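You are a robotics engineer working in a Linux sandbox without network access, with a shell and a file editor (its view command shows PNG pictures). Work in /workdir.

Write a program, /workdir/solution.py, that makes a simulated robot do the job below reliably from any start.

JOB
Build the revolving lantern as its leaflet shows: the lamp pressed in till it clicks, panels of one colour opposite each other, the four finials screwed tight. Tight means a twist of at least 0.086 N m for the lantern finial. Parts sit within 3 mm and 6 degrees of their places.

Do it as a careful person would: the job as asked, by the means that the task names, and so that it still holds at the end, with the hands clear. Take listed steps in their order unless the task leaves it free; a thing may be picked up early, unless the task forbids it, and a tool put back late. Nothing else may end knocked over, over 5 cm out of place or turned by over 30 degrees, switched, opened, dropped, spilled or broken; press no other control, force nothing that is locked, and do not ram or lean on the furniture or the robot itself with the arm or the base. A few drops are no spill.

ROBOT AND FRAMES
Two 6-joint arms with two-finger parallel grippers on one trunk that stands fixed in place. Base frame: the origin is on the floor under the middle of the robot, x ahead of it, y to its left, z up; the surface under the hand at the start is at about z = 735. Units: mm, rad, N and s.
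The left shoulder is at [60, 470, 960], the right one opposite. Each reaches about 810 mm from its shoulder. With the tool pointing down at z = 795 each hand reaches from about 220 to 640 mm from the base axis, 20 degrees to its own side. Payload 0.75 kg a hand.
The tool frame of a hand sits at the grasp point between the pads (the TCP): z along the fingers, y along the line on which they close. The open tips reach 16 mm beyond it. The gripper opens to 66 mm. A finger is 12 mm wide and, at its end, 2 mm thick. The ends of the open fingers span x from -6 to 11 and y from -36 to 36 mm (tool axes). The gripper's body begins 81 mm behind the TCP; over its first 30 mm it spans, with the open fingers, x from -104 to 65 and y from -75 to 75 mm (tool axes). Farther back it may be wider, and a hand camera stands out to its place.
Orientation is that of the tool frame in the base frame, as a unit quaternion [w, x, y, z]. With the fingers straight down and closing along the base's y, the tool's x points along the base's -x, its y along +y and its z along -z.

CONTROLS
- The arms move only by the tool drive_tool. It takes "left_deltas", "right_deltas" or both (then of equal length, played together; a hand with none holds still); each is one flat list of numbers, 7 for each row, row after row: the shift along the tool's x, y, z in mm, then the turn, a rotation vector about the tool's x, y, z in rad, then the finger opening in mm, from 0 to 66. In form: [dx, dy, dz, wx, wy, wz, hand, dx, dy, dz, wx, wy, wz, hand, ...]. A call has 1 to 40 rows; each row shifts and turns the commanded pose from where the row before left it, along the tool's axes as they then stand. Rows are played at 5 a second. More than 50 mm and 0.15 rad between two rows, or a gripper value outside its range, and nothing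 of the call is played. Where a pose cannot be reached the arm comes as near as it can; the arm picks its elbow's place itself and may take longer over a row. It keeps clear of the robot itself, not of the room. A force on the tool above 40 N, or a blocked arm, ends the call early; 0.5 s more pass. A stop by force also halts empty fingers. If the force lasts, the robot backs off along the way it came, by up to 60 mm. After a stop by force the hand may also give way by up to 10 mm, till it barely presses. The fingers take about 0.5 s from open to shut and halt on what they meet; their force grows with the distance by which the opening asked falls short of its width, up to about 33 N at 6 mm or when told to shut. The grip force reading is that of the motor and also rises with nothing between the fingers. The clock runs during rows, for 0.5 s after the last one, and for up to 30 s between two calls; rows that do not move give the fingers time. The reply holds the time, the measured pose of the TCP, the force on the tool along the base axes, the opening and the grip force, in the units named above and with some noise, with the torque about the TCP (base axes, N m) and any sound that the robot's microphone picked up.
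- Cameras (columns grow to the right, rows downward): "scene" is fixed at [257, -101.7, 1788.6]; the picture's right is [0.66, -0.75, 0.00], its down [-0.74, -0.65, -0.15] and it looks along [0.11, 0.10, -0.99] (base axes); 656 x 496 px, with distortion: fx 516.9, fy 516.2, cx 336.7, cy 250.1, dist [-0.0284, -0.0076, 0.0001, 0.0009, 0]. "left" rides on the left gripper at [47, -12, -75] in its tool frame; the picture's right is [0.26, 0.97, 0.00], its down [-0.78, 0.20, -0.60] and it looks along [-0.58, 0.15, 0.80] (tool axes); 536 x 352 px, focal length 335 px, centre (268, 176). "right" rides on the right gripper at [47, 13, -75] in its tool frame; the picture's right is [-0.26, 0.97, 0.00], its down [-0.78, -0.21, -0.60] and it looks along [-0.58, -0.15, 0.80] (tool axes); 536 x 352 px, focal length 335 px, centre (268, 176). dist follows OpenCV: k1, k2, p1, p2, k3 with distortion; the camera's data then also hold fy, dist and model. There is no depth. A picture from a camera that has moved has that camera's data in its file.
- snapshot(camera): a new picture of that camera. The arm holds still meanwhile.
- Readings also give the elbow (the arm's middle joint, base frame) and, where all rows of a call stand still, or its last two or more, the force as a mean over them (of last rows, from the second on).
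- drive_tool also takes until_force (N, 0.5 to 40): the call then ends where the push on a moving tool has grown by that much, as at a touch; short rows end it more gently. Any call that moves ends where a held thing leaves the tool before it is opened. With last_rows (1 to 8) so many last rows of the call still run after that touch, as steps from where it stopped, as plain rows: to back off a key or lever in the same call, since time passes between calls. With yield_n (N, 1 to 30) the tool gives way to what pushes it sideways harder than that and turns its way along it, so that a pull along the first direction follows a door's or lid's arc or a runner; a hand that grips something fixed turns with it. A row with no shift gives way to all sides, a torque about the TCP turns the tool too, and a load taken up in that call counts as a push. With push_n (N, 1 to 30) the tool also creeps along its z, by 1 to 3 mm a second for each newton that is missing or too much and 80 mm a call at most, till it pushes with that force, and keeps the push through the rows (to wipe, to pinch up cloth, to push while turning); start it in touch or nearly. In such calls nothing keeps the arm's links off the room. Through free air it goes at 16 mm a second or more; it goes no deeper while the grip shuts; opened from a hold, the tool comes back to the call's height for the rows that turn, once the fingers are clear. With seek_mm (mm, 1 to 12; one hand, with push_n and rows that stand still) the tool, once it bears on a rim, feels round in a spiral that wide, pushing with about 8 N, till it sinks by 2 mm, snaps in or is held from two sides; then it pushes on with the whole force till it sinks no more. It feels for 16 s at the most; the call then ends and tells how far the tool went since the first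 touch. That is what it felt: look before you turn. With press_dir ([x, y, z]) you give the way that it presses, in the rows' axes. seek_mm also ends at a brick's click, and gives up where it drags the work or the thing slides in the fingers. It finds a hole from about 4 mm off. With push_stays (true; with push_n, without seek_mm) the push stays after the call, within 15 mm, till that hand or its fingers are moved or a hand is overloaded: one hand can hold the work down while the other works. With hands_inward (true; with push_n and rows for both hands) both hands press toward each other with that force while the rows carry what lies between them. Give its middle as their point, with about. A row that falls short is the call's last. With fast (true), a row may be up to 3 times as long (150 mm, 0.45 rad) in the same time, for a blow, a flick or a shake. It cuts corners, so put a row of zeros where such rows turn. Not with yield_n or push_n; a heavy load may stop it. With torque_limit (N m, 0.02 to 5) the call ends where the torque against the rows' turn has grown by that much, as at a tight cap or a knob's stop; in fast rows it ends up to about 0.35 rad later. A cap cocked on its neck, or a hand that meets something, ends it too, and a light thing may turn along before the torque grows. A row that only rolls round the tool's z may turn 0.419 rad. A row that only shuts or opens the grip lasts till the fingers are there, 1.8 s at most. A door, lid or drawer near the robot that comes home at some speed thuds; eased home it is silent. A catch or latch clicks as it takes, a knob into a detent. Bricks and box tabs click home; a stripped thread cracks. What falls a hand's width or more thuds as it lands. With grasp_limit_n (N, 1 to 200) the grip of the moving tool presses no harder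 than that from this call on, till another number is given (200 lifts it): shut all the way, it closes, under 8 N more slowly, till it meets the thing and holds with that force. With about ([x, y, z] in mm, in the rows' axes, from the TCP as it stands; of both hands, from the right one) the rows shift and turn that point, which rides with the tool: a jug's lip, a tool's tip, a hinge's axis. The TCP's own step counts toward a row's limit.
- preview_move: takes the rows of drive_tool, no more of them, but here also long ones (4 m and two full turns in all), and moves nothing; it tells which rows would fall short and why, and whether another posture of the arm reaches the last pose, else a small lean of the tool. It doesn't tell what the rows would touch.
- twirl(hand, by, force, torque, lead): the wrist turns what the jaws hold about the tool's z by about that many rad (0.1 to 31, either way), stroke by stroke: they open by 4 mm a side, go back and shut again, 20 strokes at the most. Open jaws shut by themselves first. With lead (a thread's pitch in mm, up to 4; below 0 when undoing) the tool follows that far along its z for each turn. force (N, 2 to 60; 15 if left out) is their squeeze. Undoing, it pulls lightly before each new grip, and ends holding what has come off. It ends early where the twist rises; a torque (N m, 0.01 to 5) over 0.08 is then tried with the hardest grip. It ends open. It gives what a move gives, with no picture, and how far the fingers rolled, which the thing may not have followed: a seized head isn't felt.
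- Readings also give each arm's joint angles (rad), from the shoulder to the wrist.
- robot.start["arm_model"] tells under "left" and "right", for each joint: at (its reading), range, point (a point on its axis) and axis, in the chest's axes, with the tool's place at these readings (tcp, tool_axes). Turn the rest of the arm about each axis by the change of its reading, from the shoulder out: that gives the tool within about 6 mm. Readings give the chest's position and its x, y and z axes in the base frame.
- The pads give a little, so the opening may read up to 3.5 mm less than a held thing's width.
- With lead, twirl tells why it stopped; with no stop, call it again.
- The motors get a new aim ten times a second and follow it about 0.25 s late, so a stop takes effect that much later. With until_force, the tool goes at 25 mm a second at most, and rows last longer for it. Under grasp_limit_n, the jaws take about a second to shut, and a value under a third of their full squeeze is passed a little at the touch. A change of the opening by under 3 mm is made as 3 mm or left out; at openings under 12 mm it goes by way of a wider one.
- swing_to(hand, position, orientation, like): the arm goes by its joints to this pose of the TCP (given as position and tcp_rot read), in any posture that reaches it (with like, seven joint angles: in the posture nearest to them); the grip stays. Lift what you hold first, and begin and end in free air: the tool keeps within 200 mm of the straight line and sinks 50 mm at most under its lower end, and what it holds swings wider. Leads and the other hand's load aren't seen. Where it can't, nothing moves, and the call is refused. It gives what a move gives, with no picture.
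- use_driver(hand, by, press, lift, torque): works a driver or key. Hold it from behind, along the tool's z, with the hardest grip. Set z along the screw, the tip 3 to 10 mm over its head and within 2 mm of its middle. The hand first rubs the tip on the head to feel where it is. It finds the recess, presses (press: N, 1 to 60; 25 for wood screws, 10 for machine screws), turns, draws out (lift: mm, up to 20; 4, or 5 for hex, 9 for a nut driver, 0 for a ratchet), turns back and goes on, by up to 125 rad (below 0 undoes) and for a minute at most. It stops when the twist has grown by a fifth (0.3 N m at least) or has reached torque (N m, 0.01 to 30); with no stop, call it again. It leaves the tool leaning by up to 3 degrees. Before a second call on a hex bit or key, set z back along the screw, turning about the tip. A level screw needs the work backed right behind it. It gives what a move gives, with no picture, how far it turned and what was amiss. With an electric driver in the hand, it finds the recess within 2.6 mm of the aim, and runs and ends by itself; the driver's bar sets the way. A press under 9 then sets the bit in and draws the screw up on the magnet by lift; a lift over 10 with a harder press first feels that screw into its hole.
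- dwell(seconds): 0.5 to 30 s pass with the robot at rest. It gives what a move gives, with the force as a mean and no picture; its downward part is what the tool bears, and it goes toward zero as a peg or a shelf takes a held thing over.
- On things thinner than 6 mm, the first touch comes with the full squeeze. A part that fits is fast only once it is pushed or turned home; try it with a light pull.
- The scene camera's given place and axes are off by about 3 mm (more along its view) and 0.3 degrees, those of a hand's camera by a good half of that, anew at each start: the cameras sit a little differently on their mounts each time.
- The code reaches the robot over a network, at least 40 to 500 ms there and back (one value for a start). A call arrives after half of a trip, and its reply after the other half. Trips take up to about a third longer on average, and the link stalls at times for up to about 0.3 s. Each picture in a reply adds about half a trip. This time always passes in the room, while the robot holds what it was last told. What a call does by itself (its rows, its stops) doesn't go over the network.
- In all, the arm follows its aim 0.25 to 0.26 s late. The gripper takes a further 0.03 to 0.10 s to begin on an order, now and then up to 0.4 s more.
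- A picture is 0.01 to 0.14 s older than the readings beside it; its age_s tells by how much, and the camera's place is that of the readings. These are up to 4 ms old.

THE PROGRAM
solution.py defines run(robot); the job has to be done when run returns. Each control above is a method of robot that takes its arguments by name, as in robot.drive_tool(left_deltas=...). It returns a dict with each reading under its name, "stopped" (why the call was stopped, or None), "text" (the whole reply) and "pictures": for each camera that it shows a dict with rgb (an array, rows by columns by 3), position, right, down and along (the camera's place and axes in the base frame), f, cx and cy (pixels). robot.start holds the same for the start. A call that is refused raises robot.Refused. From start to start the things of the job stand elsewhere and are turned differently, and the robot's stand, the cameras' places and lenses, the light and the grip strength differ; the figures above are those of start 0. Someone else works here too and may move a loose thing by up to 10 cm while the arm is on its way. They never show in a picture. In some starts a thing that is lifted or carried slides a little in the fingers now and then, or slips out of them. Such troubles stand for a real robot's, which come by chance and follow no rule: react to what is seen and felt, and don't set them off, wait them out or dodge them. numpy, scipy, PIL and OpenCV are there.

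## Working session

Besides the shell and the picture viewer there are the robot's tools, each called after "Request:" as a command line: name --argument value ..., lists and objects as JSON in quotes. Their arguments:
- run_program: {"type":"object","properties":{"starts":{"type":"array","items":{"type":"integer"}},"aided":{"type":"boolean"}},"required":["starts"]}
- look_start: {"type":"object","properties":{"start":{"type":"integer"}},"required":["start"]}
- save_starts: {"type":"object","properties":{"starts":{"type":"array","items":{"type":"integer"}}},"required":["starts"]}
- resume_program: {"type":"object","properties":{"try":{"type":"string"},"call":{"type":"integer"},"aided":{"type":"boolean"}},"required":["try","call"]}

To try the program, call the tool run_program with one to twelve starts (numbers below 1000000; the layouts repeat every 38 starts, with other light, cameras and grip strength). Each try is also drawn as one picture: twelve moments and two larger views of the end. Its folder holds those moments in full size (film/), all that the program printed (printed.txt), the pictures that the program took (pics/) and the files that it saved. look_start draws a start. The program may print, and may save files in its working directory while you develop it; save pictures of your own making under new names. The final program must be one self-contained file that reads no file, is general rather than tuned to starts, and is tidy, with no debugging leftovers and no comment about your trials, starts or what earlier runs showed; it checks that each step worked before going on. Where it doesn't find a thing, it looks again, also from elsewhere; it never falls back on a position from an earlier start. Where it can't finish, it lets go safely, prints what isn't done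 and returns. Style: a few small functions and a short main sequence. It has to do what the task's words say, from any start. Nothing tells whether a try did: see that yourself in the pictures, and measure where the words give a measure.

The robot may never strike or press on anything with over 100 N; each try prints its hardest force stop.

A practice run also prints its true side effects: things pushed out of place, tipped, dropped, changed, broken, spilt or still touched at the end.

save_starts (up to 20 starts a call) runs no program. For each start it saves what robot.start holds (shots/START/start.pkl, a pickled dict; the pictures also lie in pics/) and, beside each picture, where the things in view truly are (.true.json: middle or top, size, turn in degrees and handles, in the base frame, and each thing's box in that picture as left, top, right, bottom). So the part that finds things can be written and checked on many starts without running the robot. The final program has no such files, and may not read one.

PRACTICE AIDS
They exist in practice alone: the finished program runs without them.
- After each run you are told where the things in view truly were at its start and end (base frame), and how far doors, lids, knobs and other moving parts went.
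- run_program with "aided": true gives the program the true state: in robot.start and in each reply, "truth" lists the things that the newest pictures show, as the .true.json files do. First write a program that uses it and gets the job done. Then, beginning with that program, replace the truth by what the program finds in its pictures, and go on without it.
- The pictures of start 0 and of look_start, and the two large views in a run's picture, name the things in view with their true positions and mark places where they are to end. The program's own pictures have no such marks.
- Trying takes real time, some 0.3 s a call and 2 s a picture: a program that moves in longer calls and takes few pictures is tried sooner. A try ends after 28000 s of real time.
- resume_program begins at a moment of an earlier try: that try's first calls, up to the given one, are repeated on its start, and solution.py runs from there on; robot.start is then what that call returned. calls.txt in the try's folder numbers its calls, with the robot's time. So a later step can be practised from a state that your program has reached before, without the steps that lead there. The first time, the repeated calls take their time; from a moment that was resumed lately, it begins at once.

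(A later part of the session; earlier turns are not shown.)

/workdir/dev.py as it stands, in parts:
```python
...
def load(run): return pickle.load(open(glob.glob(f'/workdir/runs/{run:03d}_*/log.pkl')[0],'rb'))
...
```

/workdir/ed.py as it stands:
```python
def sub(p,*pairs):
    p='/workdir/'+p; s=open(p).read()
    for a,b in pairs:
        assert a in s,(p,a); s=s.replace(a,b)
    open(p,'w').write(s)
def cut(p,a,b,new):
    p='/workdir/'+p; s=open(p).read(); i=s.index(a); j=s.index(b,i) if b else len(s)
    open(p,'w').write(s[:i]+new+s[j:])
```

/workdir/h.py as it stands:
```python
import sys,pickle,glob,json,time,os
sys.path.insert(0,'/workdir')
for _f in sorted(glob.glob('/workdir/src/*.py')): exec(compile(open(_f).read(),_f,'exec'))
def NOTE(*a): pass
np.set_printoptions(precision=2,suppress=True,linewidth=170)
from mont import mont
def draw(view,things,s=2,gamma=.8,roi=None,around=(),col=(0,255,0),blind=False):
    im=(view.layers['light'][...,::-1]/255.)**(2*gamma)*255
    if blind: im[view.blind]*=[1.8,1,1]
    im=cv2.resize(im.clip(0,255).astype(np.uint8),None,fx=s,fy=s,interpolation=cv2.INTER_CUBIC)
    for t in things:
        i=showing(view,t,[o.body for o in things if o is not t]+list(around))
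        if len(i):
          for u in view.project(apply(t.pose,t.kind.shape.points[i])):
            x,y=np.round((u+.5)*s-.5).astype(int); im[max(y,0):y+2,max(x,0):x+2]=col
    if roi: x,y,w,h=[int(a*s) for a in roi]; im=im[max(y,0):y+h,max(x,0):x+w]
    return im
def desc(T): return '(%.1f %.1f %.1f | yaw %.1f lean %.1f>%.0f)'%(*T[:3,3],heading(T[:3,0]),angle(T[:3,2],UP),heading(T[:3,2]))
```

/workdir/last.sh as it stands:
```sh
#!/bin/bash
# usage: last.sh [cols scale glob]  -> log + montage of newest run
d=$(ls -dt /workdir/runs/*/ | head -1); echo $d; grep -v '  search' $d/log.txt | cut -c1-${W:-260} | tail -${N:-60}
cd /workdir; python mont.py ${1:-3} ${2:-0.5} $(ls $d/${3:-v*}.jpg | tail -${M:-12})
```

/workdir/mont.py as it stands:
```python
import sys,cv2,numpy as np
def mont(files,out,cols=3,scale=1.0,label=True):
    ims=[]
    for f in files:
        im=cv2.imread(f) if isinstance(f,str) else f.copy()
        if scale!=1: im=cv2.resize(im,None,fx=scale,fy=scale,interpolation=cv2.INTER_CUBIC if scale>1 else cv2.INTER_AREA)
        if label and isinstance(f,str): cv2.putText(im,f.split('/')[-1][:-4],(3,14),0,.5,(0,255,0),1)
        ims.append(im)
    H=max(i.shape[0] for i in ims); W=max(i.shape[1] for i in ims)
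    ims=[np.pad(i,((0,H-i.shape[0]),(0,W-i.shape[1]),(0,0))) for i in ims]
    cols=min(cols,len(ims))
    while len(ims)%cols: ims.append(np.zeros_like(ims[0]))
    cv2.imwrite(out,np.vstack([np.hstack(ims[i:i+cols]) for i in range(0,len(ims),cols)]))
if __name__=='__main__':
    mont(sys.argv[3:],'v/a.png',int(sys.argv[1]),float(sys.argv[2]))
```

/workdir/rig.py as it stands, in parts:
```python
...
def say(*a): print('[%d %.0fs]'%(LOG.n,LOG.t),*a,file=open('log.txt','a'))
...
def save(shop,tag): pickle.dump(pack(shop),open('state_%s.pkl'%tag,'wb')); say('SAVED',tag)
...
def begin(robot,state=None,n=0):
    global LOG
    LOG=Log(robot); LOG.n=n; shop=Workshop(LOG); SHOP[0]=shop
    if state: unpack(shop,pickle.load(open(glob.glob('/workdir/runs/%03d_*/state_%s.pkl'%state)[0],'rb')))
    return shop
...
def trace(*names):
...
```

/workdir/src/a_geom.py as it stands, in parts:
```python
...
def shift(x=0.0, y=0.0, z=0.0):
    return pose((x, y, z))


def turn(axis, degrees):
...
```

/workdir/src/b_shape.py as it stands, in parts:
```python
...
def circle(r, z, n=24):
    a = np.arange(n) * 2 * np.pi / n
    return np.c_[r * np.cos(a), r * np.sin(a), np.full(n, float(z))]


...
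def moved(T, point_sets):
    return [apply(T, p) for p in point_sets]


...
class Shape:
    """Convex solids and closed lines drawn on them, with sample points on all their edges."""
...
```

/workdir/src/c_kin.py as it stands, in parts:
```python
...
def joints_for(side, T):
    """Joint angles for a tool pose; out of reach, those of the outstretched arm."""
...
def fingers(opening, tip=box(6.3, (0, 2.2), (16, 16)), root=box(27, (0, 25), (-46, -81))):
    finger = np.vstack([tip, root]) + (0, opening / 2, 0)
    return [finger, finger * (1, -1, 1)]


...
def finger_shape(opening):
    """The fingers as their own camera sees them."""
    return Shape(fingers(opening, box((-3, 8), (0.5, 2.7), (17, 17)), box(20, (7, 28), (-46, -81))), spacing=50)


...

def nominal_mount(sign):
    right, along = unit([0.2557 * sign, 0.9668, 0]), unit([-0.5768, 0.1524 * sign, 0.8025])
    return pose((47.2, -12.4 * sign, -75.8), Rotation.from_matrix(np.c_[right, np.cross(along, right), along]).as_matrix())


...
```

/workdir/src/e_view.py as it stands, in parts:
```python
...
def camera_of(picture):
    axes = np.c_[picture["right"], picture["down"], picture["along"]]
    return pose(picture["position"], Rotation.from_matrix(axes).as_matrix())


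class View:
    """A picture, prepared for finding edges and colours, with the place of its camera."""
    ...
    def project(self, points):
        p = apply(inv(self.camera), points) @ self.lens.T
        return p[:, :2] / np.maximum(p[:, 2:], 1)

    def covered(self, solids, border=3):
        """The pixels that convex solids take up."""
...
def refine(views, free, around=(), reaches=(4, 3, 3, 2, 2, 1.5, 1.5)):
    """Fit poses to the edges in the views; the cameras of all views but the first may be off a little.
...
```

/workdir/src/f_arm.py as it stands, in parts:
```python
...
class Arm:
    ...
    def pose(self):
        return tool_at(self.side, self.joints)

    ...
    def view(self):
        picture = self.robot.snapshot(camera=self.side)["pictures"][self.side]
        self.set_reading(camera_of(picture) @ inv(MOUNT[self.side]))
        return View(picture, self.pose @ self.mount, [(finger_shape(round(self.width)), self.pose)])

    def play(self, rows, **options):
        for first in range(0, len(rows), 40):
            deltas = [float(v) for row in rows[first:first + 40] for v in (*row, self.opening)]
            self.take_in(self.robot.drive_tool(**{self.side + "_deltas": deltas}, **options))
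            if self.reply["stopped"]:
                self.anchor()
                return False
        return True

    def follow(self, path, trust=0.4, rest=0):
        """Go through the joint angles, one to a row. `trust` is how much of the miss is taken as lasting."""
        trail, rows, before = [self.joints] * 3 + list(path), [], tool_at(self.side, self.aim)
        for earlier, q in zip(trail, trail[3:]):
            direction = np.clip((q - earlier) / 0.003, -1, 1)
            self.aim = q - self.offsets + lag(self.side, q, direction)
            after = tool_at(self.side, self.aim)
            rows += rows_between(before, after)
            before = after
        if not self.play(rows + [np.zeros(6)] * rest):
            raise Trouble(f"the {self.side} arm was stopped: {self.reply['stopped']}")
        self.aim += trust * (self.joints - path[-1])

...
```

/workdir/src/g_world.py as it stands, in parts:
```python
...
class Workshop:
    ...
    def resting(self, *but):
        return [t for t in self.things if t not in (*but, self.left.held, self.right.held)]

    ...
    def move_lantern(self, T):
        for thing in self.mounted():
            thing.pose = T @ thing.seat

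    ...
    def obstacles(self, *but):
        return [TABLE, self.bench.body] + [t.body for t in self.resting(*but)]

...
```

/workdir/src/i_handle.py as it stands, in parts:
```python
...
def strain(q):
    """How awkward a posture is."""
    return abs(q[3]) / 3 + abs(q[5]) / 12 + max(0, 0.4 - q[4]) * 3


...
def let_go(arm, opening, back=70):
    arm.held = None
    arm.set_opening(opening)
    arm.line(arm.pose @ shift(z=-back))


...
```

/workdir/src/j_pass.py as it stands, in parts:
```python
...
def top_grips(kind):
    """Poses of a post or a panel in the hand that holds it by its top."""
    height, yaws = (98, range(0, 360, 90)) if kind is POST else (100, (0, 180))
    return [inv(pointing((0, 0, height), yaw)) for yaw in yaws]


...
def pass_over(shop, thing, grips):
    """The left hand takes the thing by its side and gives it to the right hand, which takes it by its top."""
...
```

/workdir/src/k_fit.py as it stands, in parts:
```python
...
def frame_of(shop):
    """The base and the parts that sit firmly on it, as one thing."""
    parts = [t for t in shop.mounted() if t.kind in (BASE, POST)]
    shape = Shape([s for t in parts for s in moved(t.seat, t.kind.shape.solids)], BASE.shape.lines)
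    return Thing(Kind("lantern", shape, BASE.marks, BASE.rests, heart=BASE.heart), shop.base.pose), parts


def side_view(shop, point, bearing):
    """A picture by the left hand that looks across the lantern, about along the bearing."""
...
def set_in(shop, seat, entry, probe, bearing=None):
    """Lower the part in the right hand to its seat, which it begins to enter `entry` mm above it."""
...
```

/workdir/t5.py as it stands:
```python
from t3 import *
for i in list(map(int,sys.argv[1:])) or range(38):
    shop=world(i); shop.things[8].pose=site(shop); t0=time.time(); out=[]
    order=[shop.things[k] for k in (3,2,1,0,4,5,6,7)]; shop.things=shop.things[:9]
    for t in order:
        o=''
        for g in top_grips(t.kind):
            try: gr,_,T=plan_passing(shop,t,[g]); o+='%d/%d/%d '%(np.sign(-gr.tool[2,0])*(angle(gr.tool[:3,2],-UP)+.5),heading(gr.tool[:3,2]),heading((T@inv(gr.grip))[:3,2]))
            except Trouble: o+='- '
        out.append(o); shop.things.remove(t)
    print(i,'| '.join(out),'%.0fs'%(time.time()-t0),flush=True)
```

Request:
resume_program --try "016_start3" --call 254

```text
start 3: the program crashed; ended at 500 s after 11 calls; force stops 0; side effects: none; picture: runs/017_start3/film.png
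truly, at the start (base frame, mm): lantern base middle [504.0, -116.0, 759.0], turned 3.0 degrees; lantern drum middle [311.0, -127.0, 775.0], turned -42.0 degrees; lantern post middle [355.0, 194.0, 815.0], turned -90.0 degrees; lantern post middle [355.0, 144.0, 815.0], turned -90.0 degrees; lantern post middle [355.0, 94.0, 815.0], turned -90.0 degrees; lantern post middle [356.0, 44.0, 815.0], turned -90.0 degrees; red lantern panel middle [458.0, 135.0, 795.0], turned -90.0 degrees; yellow lantern panel middle [554.0, 136.0, 795.0], turned -90.0 degrees; red lantern panel middle [506.0, 136.0, 795.0], turned -90.0 degrees; yellow lantern panel middle [602.0, 136.0, 795.0], turned -90.0 degrees; lantern roof middle [590.0, -302.0, 760.0], turned 37.0 degrees; spindle lamp middle [405.0, -53.0, 758.0], turned -150.0 degrees; lantern finial middle [319.0, -9.0, 753.0], turned 115.0 degrees; lantern finial middle [425.0, 64.0, 753.0], turned 127.0 degrees; lantern finial middle [334.0, -309.0, 753.0], turned -89.0 degrees; lantern finial middle [435.0, -360.0, 744.0], turned -146.0 degrees
truly, at the end (base frame, mm): lantern base middle [360.0, -216.0, 759.0], turned 0.0 degrees; lantern drum middle [360.0, -216.0, 816.0], turned 15.0 degrees; lantern post middle [410.0, -166.0, 826.0], turned 180.0 degrees; lantern post middle [355.0, 144.0, 815.0], turned -90.0 degrees; lantern post middle [355.0, 94.0, 815.0], turned -90.0 degrees; lantern post middle [356.0, 44.0, 815.0], turned -90.0 degrees; red lantern panel middle [458.0, 135.0, 795.0], turned -90.0 degrees; yellow lantern panel middle [554.0, 136.0, 795.0], turned -90.0 degrees; red lantern panel middle [506.0, 136.0, 795.0], turned -90.0 degrees; yellow lantern panel middle [602.0, 136.0, 795.0], turned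 -90.0 degrees; lantern roof middle [590.0, -302.0, 760.0], turned 37.0 degrees; lantern finial middle [408.0, -371.0, 747.0], turned -97.0 degrees; lantern finial middle [481.0, -474.0, 747.0], turned -32.0 degrees; lantern finial middle [433.0, -473.0, 747.0], turned -135.0 degrees; lantern finial middle [430.0, -424.0, 747.0], turned -56.0 degrees; lantern work board middle [592.0, -49.0, 749.0], turned -90.0 degrees
Traceback (most recent call last):
  File "solution.py", line 13, in run
    h.pass_over(shop,post,grips)
    ~~~~~~~~~~~^^^^^^^^^^^^^^^^^
  File "/workdir/src/j_pass.py", line 47, in pass_over
    pick(shop, thing, grasp)
    ~~~~^^^^^^^^^^^^^^^^^^^^
  File "/workdir/rig.py", line 80, in g
    try: r=f(*a,**k)
           ~^^^^^^^^
  File "/workdir/src/i_handle.py", line 155, in pick
    raise Trouble(f"the fingers missed the {thing.kind.name}")
h.Trouble: the fingers missed the post
```

```bash
cd /workdir; ./last.sh
```

```text
/workdir/runs/017_start3/
[255 481s] > plan_passing  post[352. 147. 816.] ((0.0 0.0 98.0 | yaw -0.0 lean 180.0>180), (0.0 0.0 98.0 | yaw -90.0 lean 180.0>180), (0.0 0.0 98.0 | yaw 90.0 lean 180.0>180), (0.0 0.0 98.0 | yaw 180.0 lean 180.0>180))
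[255 481s] < plan_passing (G(left [346.  147.1 814.7] tilt68 w16), (0.0 0.0 98.0 | yaw 90.0 lean 180.0>180), (330.0 -60.0 900.0 | yaw 135.0 lean 0.0>0)) cpu0
[255 481s] > pick  post[352. 147. 816.] G(left [346.  147.1 814.7] tilt68 w16)
[258 490s]   fit v[0] post 0.88 (353.8 146.1 765.4 | yaw -89.2 lean 0.2>-82) d[ 2.2 -1.3  0.9]
[262 496s] > close_on left post[354. 146. 817.] 16
[263 497s] < close_on False left w0.0 f26 cpu0
[265 500s] ! pick the fingers missed the post
```

View /workdir/v/a.png

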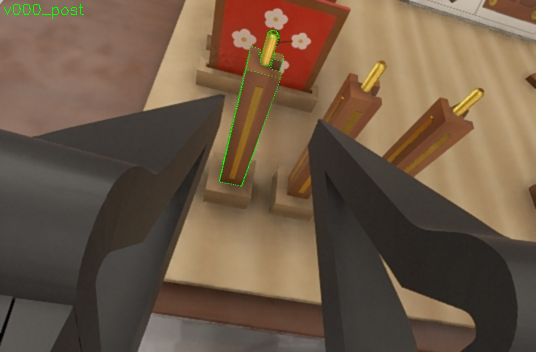

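```bash
cd /workdir; grep -A30 -E '^#2(5[6-9]|6[0-3]) ' runs/017_start3/replies.txt | grep -vE '^right|chest|allow|moment|grip|mean' | cut -c1-300
```

```text
#256 drive_tool {'left_deltas': 40}
time_s: 489.6
left_position: [272.6, 128.1, 897.9]
left_tcp_rot: [0.013, 0.829, -0.022, 0.558]
left_contact_force: [0.6, -1.4, 1.9]
left_joint angles: [1.487, 0.365, 0.0, 2.169, -1.449, 1.183, -0.661]
left_elbow: [72.8, 307.9, 1218.8]
left hand out of reach, approached as far as the arm can: row 40 (row 40: the arm would meet the robot's body; short by 3.0 mm and 0.0 rad)
#257 drive_tool {'left_deltas': 3}
time_s: 490.4
left_position: [272.6, 128.0, 897.5]
left_tcp_rot: [0.014, 0.829, -0.023, 0.559]
left_contact_force: [0.2, -0.1, 2.6]
left_joint angles: [1.487, 0.365, 0.0, 2.171, -1.45, 1.183, -0.66]
left_elbow: [72.8, 307.9, 1218.8]
left hand out of reach, approached as far as the arm can: row 1 (row 1: the arm would meet the robot's body; short by 28.0 mm and 0.0 rad)
#258 snapshot {'camera': 'left'}
taken
#259 drive_tool {'left_deltas': 4}
time_s: 491.8
left_position: [291.0, 128.0, 895.6]
left_tcp_rot: [0.013, 0.829, -0.024, 0.559]
left_contact_force: [-1.2, 3.9, 1.7]
left_joint angles: [1.433, 0.374, 0.0, 2.164, -1.497, 1.15, -0.663]
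left_elbow: [83.0, 306.1, 1217.3]
left hand out of reach, approached as far as the arm can: row 3 (row 3: the arm would meet the robot's body; short by 22.0 mm and 0.0 rad)
#260 drive_tool {'left_deltas': 12}
time_s: 493.8
left_position: [302.2, 129.5, 894.9]
left_tcp_rot: [0.013, 0.831, -0.026, 0.555]
left_contact_force: [-1.1, 4.3, 2.5]
left_joint angles: [1.398, 0.372, 0.0, 2.162, -1.518, 1.124, -0.672]
left_elbow: [88.0, 308.0, 1217.9]
left hand out of reach, approached as far as the arm can: row 7 (row 7: the arm would meet the robot's body; short by 5.0 mm and 0.0 rad)
#261 drive_tool {'left_deltas': 4}
time_s: 494.9
left_position: [301.7, 129.0, 894.8]
left_tcp_rot: [0.019, 0.832, -0.022, 0.554]
left_contact_force: [0.1, -0.7, 3.0]
left_joint angles: [1.398, 0.37, 0.0, 2.166, -1.524, 1.117, -0.656]
left_elbow: [87.9, 308.9, 1217.9]
left hand out of reach, approached as far as the arm can: row 3 (row 3: the arm would meet the robot's body; short by 14.0 mm and 0.0 rad)
#262 drive_tool {'left_deltas': 4}
time_s: 496.1
left_position: [300.5, 131.0, 893.0]
left_tcp_rot: [0.018, 0.834, -0.025, 0.55]
left_contact_force: [-0.8, 1.6, 3.0]
left_joint angles: [1.398, 0.365, 0.0, 2.175, -1.52, 1.108, -0.66]
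left_elbow: [87.9, 310.0, 1219.1]
left hand out of reach, approached as far as the arm can: row 3 (row 3: the arm would meet the robot's body; short by 16.0 mm and 0.0 rad)
#263 drive_tool {'left_deltas': 2, 'grasp_limit_n': 200.0}
time_s: 497.3
left_position: [300.6, 130.9, 892.2]
left_tcp_rot: [0.019, 0.836, -0.025, 0.548]
left_contact_force: [-0.9, 0.0, 1.3]
left_joint angles: [1.396, 0.365, 0.0, 2.176, -1.52, 1.103, -0.658]
left_elbow: [87.9, 310.0, 1219.1]
#264 drive_tool {'left_deltas': 2}
time_s: 498.5
left_position: [301.0, 129.8, 892.4]
left_tcp_rot: [0.021, 0.835, -0.027, 0.55]
left_contact_force: [-1.3, 0.3, 1.7]
```

View /workdir/runs/017_start3/film.png

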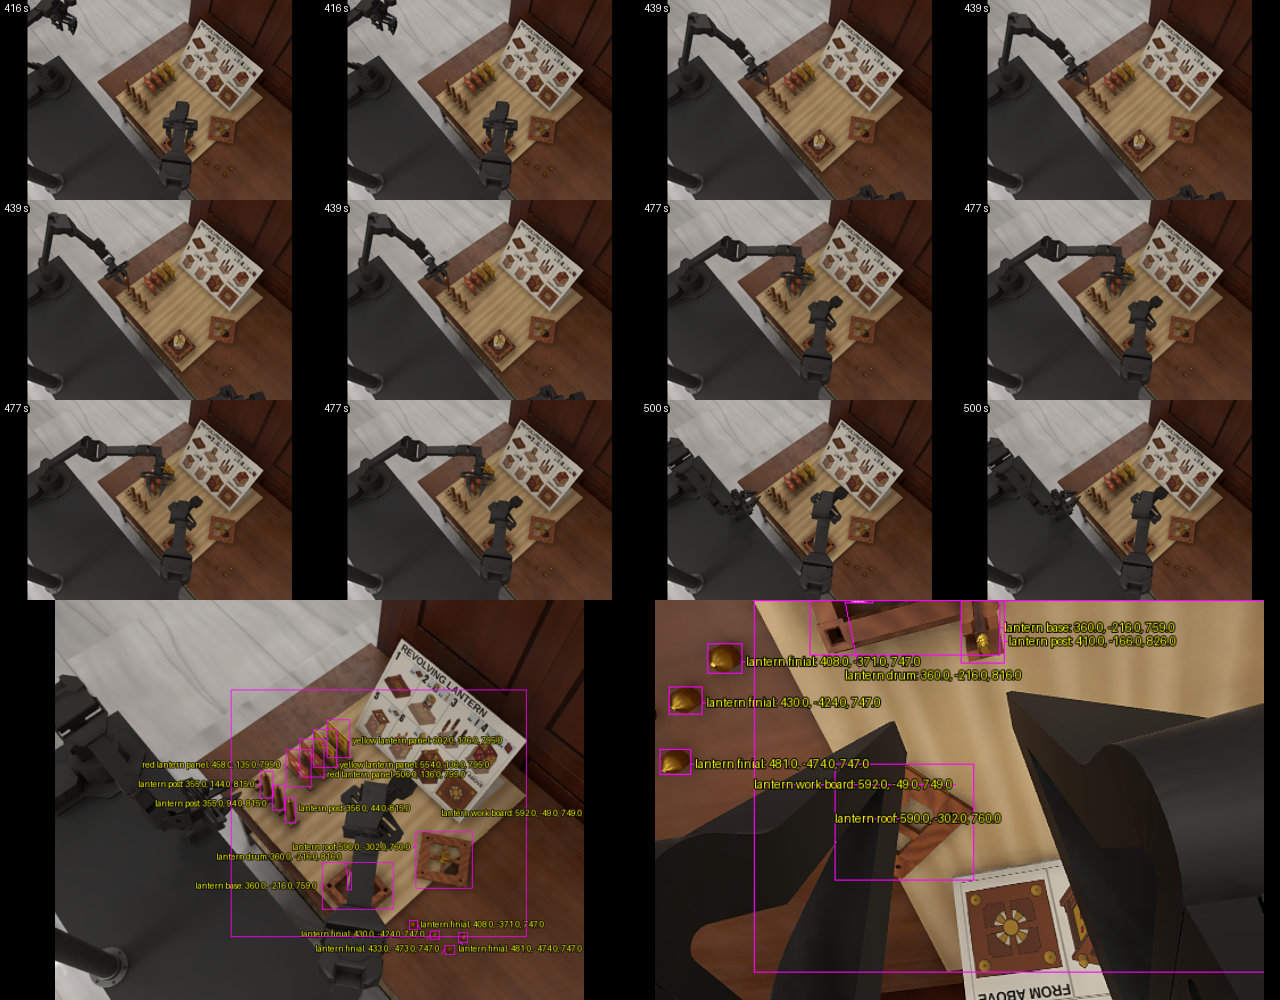

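```bash
cd /workdir; cat > t4.py <<'E'
from h import *
for i in (0,3,7):
    p=pickle.load(open(f'shots/{i}/start.pkl','rb'))['pictures']['scene']; v=View(p,camera_of(p))
    im=(255*(p['rgb']/255)**.5).astype(np.uint8)[...,::-1].copy(); im=cv2.resize(im,None,fx=1.5,fy=1.5)
    for x in (0,100,150,200):
        for y in range(-300,700,50):
            u=v.project(np.array([[x,y,833.]]))[0]*1.5; cv2.circle(im,tuple(u.astype(int)),2,(0,255,0) if y else (0,0,255),-1)
    cv2.imwrite(f'v/m{i}.png',im)
mont(['v/m0.png','v/m3.png'],'v/a.png',2)
E
python t4.py
```

```text
(no output)
```

View /workdir/v/a.png

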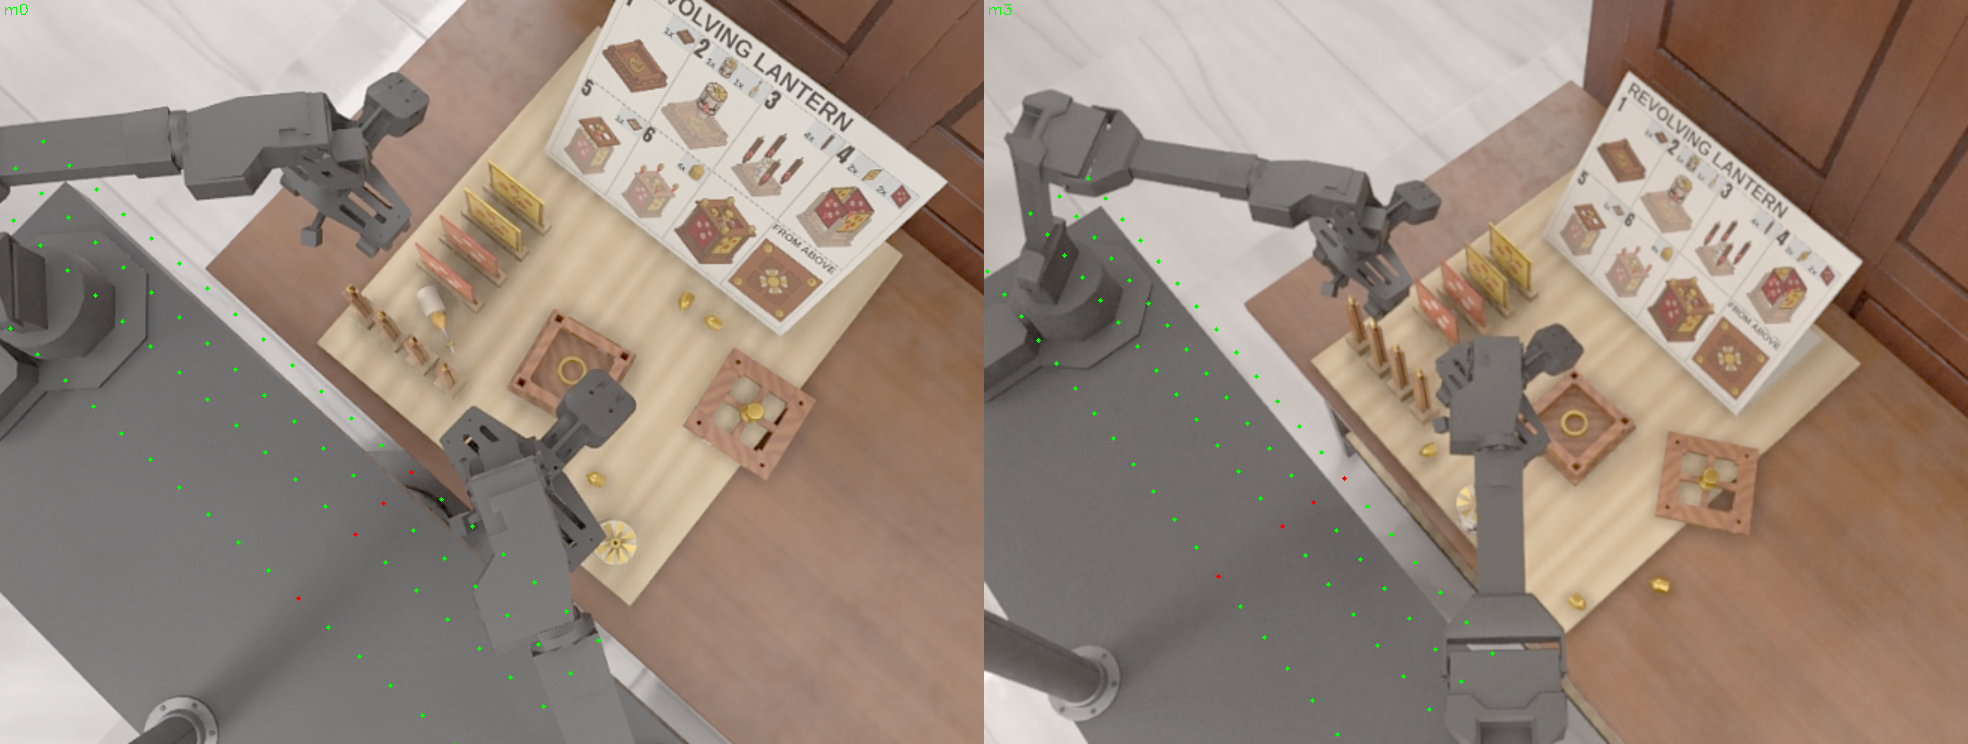

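```bash
cd /workdir; python - <<'E'
from ed import *
sub('src/c_kin.py',("\n\n\ndef nominal_mount","\nPLATFORM = Shape([box((-300, 186), 620, (-100, 0))], spacing=12), shift(z=842)\n\n\ndef nominal_mount"))
sub('src/g_world.py',("return [TABLE, self.bench.body] + [t.body","return [TABLE, self.bench.body, PLATFORM] + [t.body"))
sub('src/f_arm.py',("""            if self.reply["stopped"]:
""","""            if self.reply["stopped"] or "out of reach" in self.reply["text"]:
"""),("{self.reply['stopped']}","{self.reply['stopped'] or 'out of reach'}"))
E
python t5.py 3 0 13 16 30 8 21 22
```

```text
3 -68/-90/-30 - -68/-90/-135 - | -68/-90/-30 - -68/-90/-135 - | -68/-90/-30 - -68/-90/-135 - | 75/-90/-30 - 75/-90/-135 - | -68/-90/-135 -68/-90/-29 | -68/-90/-135 -68/-90/-29 | -68/-90/-135 -68/-90/-29 | -68/-90/-135 -68/-90/-29  8s
0 -68/-88/-30 - -68/-88/-135 - | -68/-88/-30 - -68/-88/-135 - | -68/-88/-30 - -68/-88/-135 - | 75/-94/-30 - 75/-94/-135 - | -68/-88/-135 -68/-88/-29 | -68/-88/-135 -68/-88/-29 | -68/-88/-135 -68/-88/-29 | -68/-88/-135 -68/-88/-29  6s
13 -68/-94/-30 -68/-4/-30 -68/-94/-135 -68/-4/-135 | -68/-94/-30 -68/-4/-30 -68/-94/-135 -68/-4/-135 | -68/-94/-30 -68/-4/-30 -68/-94/-135 -68/-4/-135 | 75/-94/-30 -68/-16/-30 75/-94/-135 -68/-16/-135 | -68/-94/-135 -68/-94/-29 | -68/-94/-135 -68/-94/-29 | -60/-88/-135 -60/-88/-29 | - -  2s
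16 -68/-88/-30 - -68/-88/-90 - | -68/-88/-30 - -68/-88/-90 - | -68/-88/-30 - -68/-88/-135 - | 75/-88/-30 - 75/-88/-135 - | -68/-88/-135 -68/-88/-29 | -68/-88/-135 -68/-88/-29 | -68/-88/-135 -68/-88/-29 | -68/-76/-135 -68/-76/-29  10s
30 -68/-87/-30 - -68/-87/-120 - | -68/-87/-30 - -68/-87/-120 - | -68/-87/-30 - -68/-87/-120 - | 75/-87/-30 - 75/-87/-135 - | -68/-87/-135 -68/-87/-29 | -68/-87/-135 -68/-87/-29 | -68/-87/-135 -68/-87/-29 | -60/-81/-135 -60/-81/-29  10s
8 -68/-90/-30 - -68/-90/-120 - | -68/-90/-30 - -68/-90/-120 - | -68/-90/-30 - -68/-90/-120 - | 75/-90/-30 - 75/-90/-135 - | -68/-90/-135 -68/-90/-29 | -68/-90/-135 -68/-90/-29 | -68/-90/-135 -68/-90/-29 | -52/-84/-135 -68/-78/-29  9s
21 -68/-86/-30 - -68/-86/-135 - | -68/-86/-30 - -68/-86/-135 - | -68/-86/-30 - -68/-86/-135 - | 75/-86/-30 - 75/-86/-135 - | -68/-86/-135 -68/-86/-29 | -68/-86/-135 -68/-86/-29 | -68/-86/-135 -68/-86/-29 | -68/-86/-135 -68/-86/-29  7s
22 -68/-89/-30 - -68/-89/-135 - | -68/-89/-30 - -68/-89/-135 - | -68/-89/-30 - -68/-89/-135 - | 75/-89/-30 - 75/-89/-135 - | -68/-89/-135 -68/-89/-29 | -68/-89/-135 -68/-89/-29 | -68/-89/-135 -68/-89/-29 | -52/-89/-135 -68/-83/-29  9s
```

Request:
resume_program --try "016_start3" --call 254

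```text
start 3: the program ran to its end; ended at 610 s after 87 calls; force stops 0; side effects: none; picture: runs/018_start3/film.png
truly, at the start (base frame, mm): lantern base middle [504.0, -116.0, 759.0], turned 3.0 degrees; lantern drum middle [311.0, -127.0, 775.0], turned -42.0 degrees; lantern post middle [355.0, 194.0, 815.0], turned -90.0 degrees; lantern post middle [355.0, 144.0, 815.0], turned -90.0 degrees; lantern post middle [355.0, 94.0, 815.0], turned -90.0 degrees; lantern post middle [356.0, 44.0, 815.0], turned -90.0 degrees; red lantern panel middle [458.0, 135.0, 795.0], turned -90.0 degrees; yellow lantern panel middle [554.0, 136.0, 795.0], turned -90.0 degrees; red lantern panel middle [506.0, 136.0, 795.0], turned -90.0 degrees; yellow lantern panel middle [602.0, 136.0, 795.0], turned -90.0 degrees; lantern roof middle [590.0, -302.0, 760.0], turned 37.0 degrees; spindle lamp middle [405.0, -53.0, 758.0], turned -150.0 degrees; lantern finial middle [319.0, -9.0, 753.0], turned 115.0 degrees; lantern finial middle [425.0, 64.0, 753.0], turned 127.0 degrees; lantern finial middle [334.0, -309.0, 753.0], turned -89.0 degrees; lantern finial middle [435.0, -360.0, 744.0], turned -146.0 degrees
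truly, at the end (base frame, mm): lantern base middle [360.0, -216.0, 759.0], turned 0.0 degrees; lantern drum middle [361.0, -216.0, 816.0], turned 15.0 degrees; lantern post middle [410.0, -166.0, 826.0], turned 180.0 degrees; lantern post middle [310.0, -166.0, 826.0], turned -90.0 degrees; lantern post middle [309.0, -266.0, 826.0], turned 0.0 degrees; lantern post middle [409.0, -266.0, 826.0], turned 90.0 degrees; red lantern panel middle [458.0, 135.0, 795.0], turned -90.0 degrees; yellow lantern panel middle [554.0, 136.0, 795.0], turned -90.0 degrees; red lantern panel middle [506.0, 136.0, 795.0], turned -90.0 degrees; yellow lantern panel middle [602.0, 136.0, 795.0], turned -90.0 degrees; lantern roof middle [590.0, -302.0, 760.0], turned 37.0 degrees; spindle lamp middle [360.0, -216.0, 805.0], turned -84.0 degrees; lantern finial middle [408.0, -371.0, 747.0], turned -97.0 degrees; lantern finial middle [481.0, -474.0, 747.0], turned -32.0 degrees; lantern finial middle [433.0, -473.0, 747.0], turned -135.0 degrees; lantern finial middle [430.0, -424.0, 747.0], turned -56.0 degrees
```

```bash
cd /workdir; ./last.sh
```

```text
/workdir/runs/018_start3/
[255 481s] > plan_passing  post[352. 147. 816.] ((0.0 0.0 98.0 | yaw -0.0 lean 180.0>180), (0.0 0.0 98.0 | yaw -90.0 lean 180.0>180), (0.0 0.0 98.0 | yaw 90.0 lean 180.0>180), (0.0 0.0 98.0 | yaw 180.0 lean 180.0>180))
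[255 481s] < plan_passing (G(left [351.5 152.8 814.7] tilt68 w16), (0.0 0.0 98.0 | yaw -0.0 lean 180.0>180), (330.0 -60.0 900.0 | yaw -135.0 lean 0.0>0)) cpu0
[255 481s] > pick  post[352. 147. 816.] G(left [351.5 152.8 814.7] tilt68 w16)
[257 485s]   fit v[0] post 0.96 (352.3 144.2 764.7 | yaw -90.3 lean 0.6>173) d[ 0.1 -2.9  0.2]
[260 488s] > close_on left post[352. 144. 817.] 16
[261 489s] < close_on True left w14.8 f33 cpu0
[261 489s] < pick None cpu0
[265 498s]   fit v[1] post 0.88 (330.3 -56.9 902.6 | yaw -136.4 lean 1.1>128) d[-2.3  2.  -2.5]
[270 502s] > close_on right post[330. -56. 955.] 16
[271 504s] < close_on True right w15.1 f33 cpu0
[275 508s]   fit v[2] post 0.92 (308.3 -164.4 819.2 | yaw -90.6 lean 1.0>62) d[0.1 0.2 1.4]; lantern 0.87 (360.3 -213.1 744.5 | yaw 0.1 lean 0.4>75) d[ 0.5 -0.2  0.3]
[277 510s]   fit v[3] post 0.90 (309.4 -163.5 797.9 | yaw -90.1 lean 0.7>69) d[-0.  -0.1  0.1]; lantern 0.86 (360.4 -213.1 744.4 | yaw 0.0 lean 0.4>88) d[ 0.  -0.  -0.1]
[278 511s] NOTE peck (0, 0) [-0.42  0.23 -0.18  0.23 -0.05  0.03] [0.4, 1.2, 2.0]
[279 512s] NOTE seated [-0.14  0.61  0.69  0.27 -0.17  0.02] [-0.7, 0.1, 10.9]
[279 512s] err [ 0.14  1.08  0.7   0.27 -0.17  0.02]
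[282 515s]   fit v[4] post 0.92 (310.1 -163.2 775.1 | yaw -90.0 lean 0.3>110) d[-0.4 -0.3  0. ]; base 0.91 (360.4 -213.1 744.3 | yaw -0.0 lean 0.6>99) d[ 0.   0.1 -0.1]
[282 515s] post in base (-50.3 49.6 31.4 | yaw -90.0 lean 0.3>-94)
[282 515s] SAVED post2
[282 515s] > plan_passing  post[353.  97. 816.] ((0.0 0.0 98.0 | yaw 180.0 lean 180.0>180), (0.0 0.0 98.0 | yaw -90.0 lean 180.0>180), (0.0 0.0 98.0 | yaw 90.0 lean 180.0>180), (0.0 0.0 98.0 | yaw -0.0 lean 180.0>180))
[282 515s] < plan_passing (G(left [352.4 102.8 814.7] tilt68 w16), (0.0 0.0 98.0 | yaw -0.0 lean 180.0>180), (330.0 -60.0 900.0 | yaw -135.0 lean 0.0>0)) cpu0
[282 515s] > pick  post[353.  97. 816.] G(left [352.4 102.8 814.7] tilt68 w16)
[284 518s]   fit v[5] post 0.91 (353.6 94.1 764.9 | yaw -89.9 lean 0.8>177) d[ 0.3 -3.1  0.4]
[288 522s] > close_on left post[353.  94. 817.] 16
[289 524s] < close_on True left w14.8 f33 cpu0
[289 524s] < pick None cpu0
[294 537s]   fit v[6] post 0.86 (333.6 -58.6 903.7 | yaw -135.9 lean 1.2>147) d[-1.6  1.9 -2.8]
[297 541s] > close_on right post[333. -58. 956.] 16
[298 542s] < close_on True right w15.1 f33 cpu0
[304 555s]   fit v[8, 7] post 0.87 (309.1 -265.6 820.6 | yaw -0.5 lean 0.9>96) d[0.4 0.1 1.1]; lantern 0.74 (359.9 -212.6 743.9 | yaw 0.2 lean 0.4>40) d[-0.3  0.4 -0.3]
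[308 558s]   fit v[10, 9] post 0.89 (310.8 -263.7 796.8 | yaw -0.1 lean 0.3>63) d[-0.2 -0.1  0.4]; lantern 0.89 (360.3 -212.3 744.1 | yaw 0.2 lean 0.1>79) d[0.2 0.1 0.1]
[309 560s] NOTE peck (0, 0) [ 0.75  0.31 -0.29  0.07 -0.07 -0.25] [0.1, 0.5, 1.6]
[310 561s] NOTE seated [ 2.71  1.02  0.98  0.37 -0.46 -0.13] [0.3, -1.7, 12.9]
[310 561s] err [ 3.52  1.66  0.98  0.36 -0.46 -0.13]
[313 563s]   fit v[11] post 0.90 (310.4 -262.7 776.1 | yaw 0.2 lean 0.5>106) d[-0.2  0.2  1. ]; base 0.89 (360.2 -212.4 743.8 | yaw -0.1 lean 0.2>143) d[-0.1  0.  -0.2]
[313 563s] post in base (-49.7 -50.4 32.3 | yaw 0.2 lean 0.3>80)
[313 563s] SAVED post1
[313 563s] > plan_passing  post[354.  47. 816.] ((0.0 0.0 98.0 | yaw 90.0 lean 180.0>180), (0.0 0.0 98.0 | yaw 180.0 lean 180.0>180), (0.0 0.0 98.0 | yaw -0.0 lean 180.0>180), (0.0 0.0 98.0 | yaw -90.0 lean 180.0>180))
[313 563s] < plan_passing (G(left [353.4  53.  813.9] tilt75 w16), (0.0 0.0 98.0 | yaw 180.0 lean 180.0>180), (340.0 -130.0 900.0 | yaw -105.0 lean 0.0>0)) cpu0
[313 563s] > pick  post[354.  47. 816.] G(left [353.4  53.  813.9] tilt75 w16)
[315 570s]   fit v[12] post 0.93 (355.0 50.3 763.5 | yaw -87.2 lean 0.9>-105) d[ 1.3  2.2 -0.9]
[319 574s] > close_on left post[355.  49. 815.] 16
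[320 575s] < close_on True left w15.1 f33 cpu0
[320 575s] < pick None cpu0
[325 589s]   fit v[13] post 0.85 (339.3 -129.1 900.7 | yaw -105.0 lean 0.5>32) d[-0.1 -0.3  1.1]
[329 593s] > close_on right post[ 340. -129.  953.] 16
[330 594s] < close_on True right w14.8 f33 cpu0
[334 604s]   fit v[14] post 0.86 (410.1 -263.1 822.5 | yaw 89.6 lean 0.6>142) d[ 0.7 -0.   0.4]; lantern 0.93 (360.0 -213.0 744.7 | yaw 0.0 lean 0.3>133) d[-0.2 -0.6  0.9]
[336 605s]   fit v[15] post 0.84 (410.7 -263.0 798.8 | yaw 89.4 lean 0.6>147) d[-0.  -0.1  0. ]; lantern 0.89 (360.3 -213.1 744.8 | yaw 0.0 lean 0.3>130) d[ 0.3 -0.1  0.1]
[337 607s] NOTE peck (0, 0) [ 0.08  0.94  0.9  -0.03 -0.12  0.27] [0.7, 1.7, 2.4]
[338 608s] NOTE seated [ 0.3   0.83  0.17  0.01 -0.23  0.33] [-0.1, 0.4, 9.6]
[338 608s] err [ 0.7   0.85  0.17  0.01 -0.23  0.33]
[341 610s]   fit v[16] post 0.92 (409.5 -263.3 777.8 | yaw 90.0 lean 0.2>90) d[-0.6 -0.3  1.7]; base 0.92 (359.6 -213.1 745.0 | yaw 0.1 lean 0.3>138) d[-0.8  0.1  0.2]
[341 610s] post in base (49.9 -50.4 32.5 | yaw 90.0 lean 0.2>4)
[341 610s] SAVED post0
```

View /workdir/v/a.png

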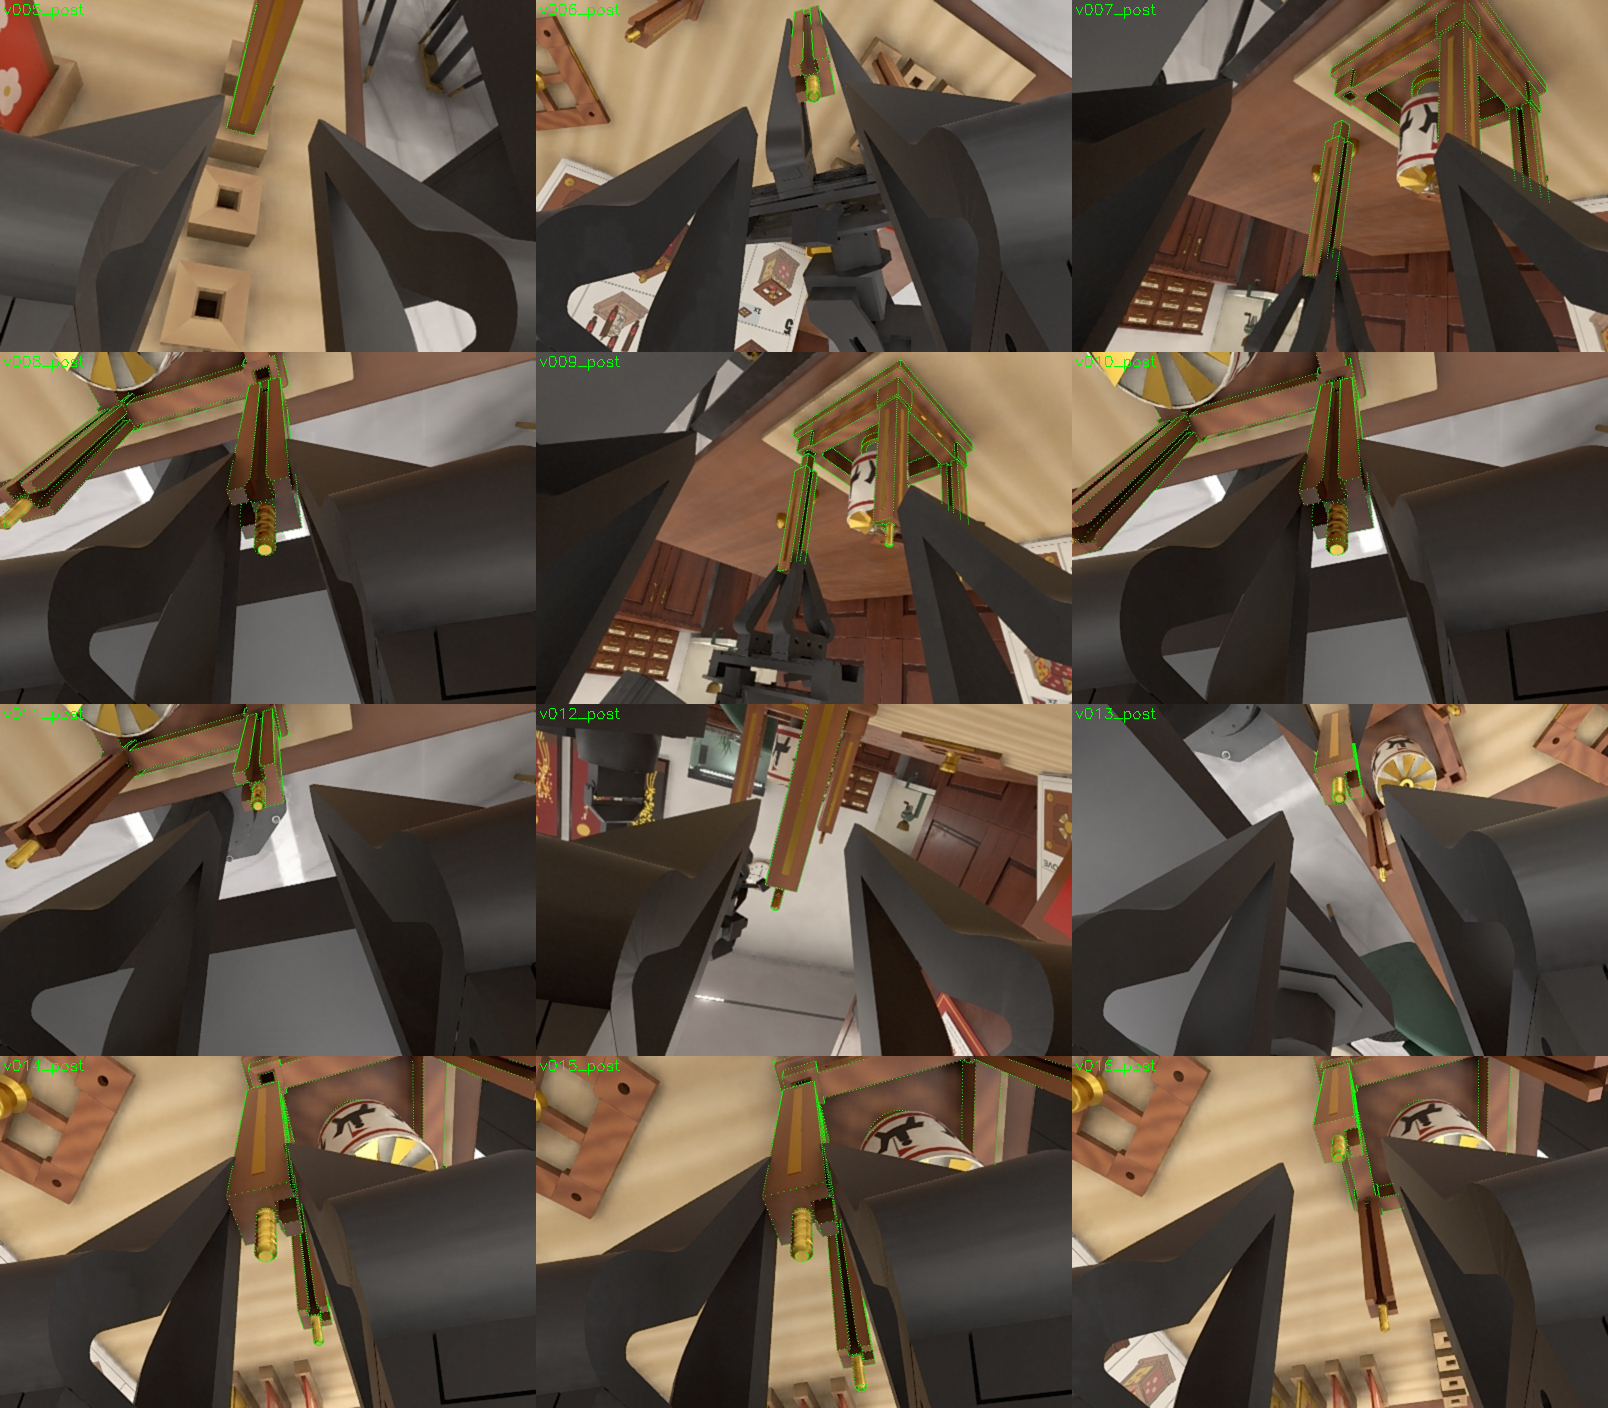

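```bash
cd /workdir; python - <<'E'
from ed import *
sub('src/f_arm.py',("        return View(picture, self.pose @ self.mount, [(finger_shape(round(self.width)), self.pose)])\n",
"""        view = View(picture, self.pose @ self.mount, [(finger_shape(round(self.width)), self.pose)])
        view.blind |= view.covered(moved(self.pose, fingers(self.width, root=box(27, (4, 32), (-46, -50)))), 2)
        return view
"""))
E
cat > solution.py <<'E'
import sys; sys.path.insert(0,'/workdir')
from rig import *
def run(robot):
    shop=begin(robot,(18,'post0'),341)
    trace('pick','close_on')
    base=shop.base; arm=shop.right
    for k,a in ((4,180),(5,0),(6,90),(7,270)):
        p=shop.things[k]; seat=turn('z',a)@shift(0,50,31)
        h.pass_over(shop,p,top_grips(PANEL))
        seat=min((seat,seat@turn('z',180)),key=lambda s:strain(joints_for('right',base.pose@s@inv(arm.grip))))
        save(shop,'passed%d'%k)
        set_in(shop,seat,105,9,-80 if a%180==0 else -35)
        say('err',gap(base.pose@seat,p.pose)*[1,1,1,57,57,57])
        let_go(arm,16,60); p.seat=seat; shop.move_lantern(base.pose)
        view=side_view(shop,p.heart,-80 if a%180==0 else -35); L,parts=frame_of(shop)
        h.refine([view],[(p,pose(p.heart),(2,2,2,2,2,2)),(L,pose(base.heart),(3,3,2,.5,.5,2))],[t.body for t in shop.resting(p,*parts)])
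        say('panel in base',desc(inv(L.pose)@p.pose)); shop.move_lantern(L.pose)
        save(shop,'panel%d'%k)
E
```

```text
(no output)
```

Request:
resume_program --try "018_start3" --call 341

```text
start 3: the program ran to its end; ended at 791 s after 115 calls; force stops 0; side effects: none; picture: runs/019_start3/film.png
truly, at the start (base frame, mm): lantern base middle [504.0, -116.0, 759.0], turned 3.0 degrees; lantern drum middle [311.0, -127.0, 775.0], turned -42.0 degrees; lantern post middle [355.0, 194.0, 815.0], turned -90.0 degrees; lantern post middle [355.0, 144.0, 815.0], turned -90.0 degrees; lantern post middle [355.0, 94.0, 815.0], turned -90.0 degrees; lantern post middle [356.0, 44.0, 815.0], turned -90.0 degrees; red lantern panel middle [458.0, 135.0, 795.0], turned -90.0 degrees; yellow lantern panel middle [554.0, 136.0, 795.0], turned -90.0 degrees; red lantern panel middle [506.0, 136.0, 795.0], turned -90.0 degrees; yellow lantern panel middle [602.0, 136.0, 795.0], turned -90.0 degrees; lantern roof middle [590.0, -302.0, 760.0], turned 37.0 degrees; spindle lamp middle [405.0, -53.0, 758.0], turned -150.0 degrees; lantern finial middle [319.0, -9.0, 753.0], turned 115.0 degrees; lantern finial middle [425.0, 64.0, 753.0], turned 127.0 degrees; lantern finial middle [334.0, -309.0, 753.0], turned -89.0 degrees; lantern finial middle [435.0, -360.0, 744.0], turned -146.0 degrees
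truly, at the end (base frame, mm): lantern base middle [360.0, -216.0, 759.0], turned 0.0 degrees; lantern drum middle [361.0, -216.0, 816.0], turned 15.0 degrees; lantern post middle [410.0, -166.0, 826.0], turned -180.0 degrees; lantern post middle [310.0, -166.0, 826.0], turned -89.0 degrees; lantern post middle [310.0, -266.0, 826.0], turned -1.0 degrees; lantern post middle [409.0, -266.0, 826.0], turned 90.0 degrees; red lantern panel middle [359.0, -266.0, 826.0], turned 180.0 degrees; yellow lantern panel middle [310.0, -216.0, 826.0], turned -90.0 degrees; red lantern panel middle [360.0, -166.0, 826.0], turned -180.0 degrees; yellow lantern panel middle [410.0, -217.0, 826.0], turned -90.0 degrees; lantern roof middle [590.0, -302.0, 760.0], turned 37.0 degrees; spindle lamp middle [360.0, -216.0, 805.0], turned -84.0 degrees; lantern finial middle [408.0, -371.0, 747.0], turned -97.0 degrees; lantern finial middle [481.0, -474.0, 747.0], turned -32.0 degrees; lantern finial middle [433.0, -473.0, 747.0], turned -135.0 degrees; lantern finial middle [430.0, -424.0, 747.0], turned -56.0 degrees
```

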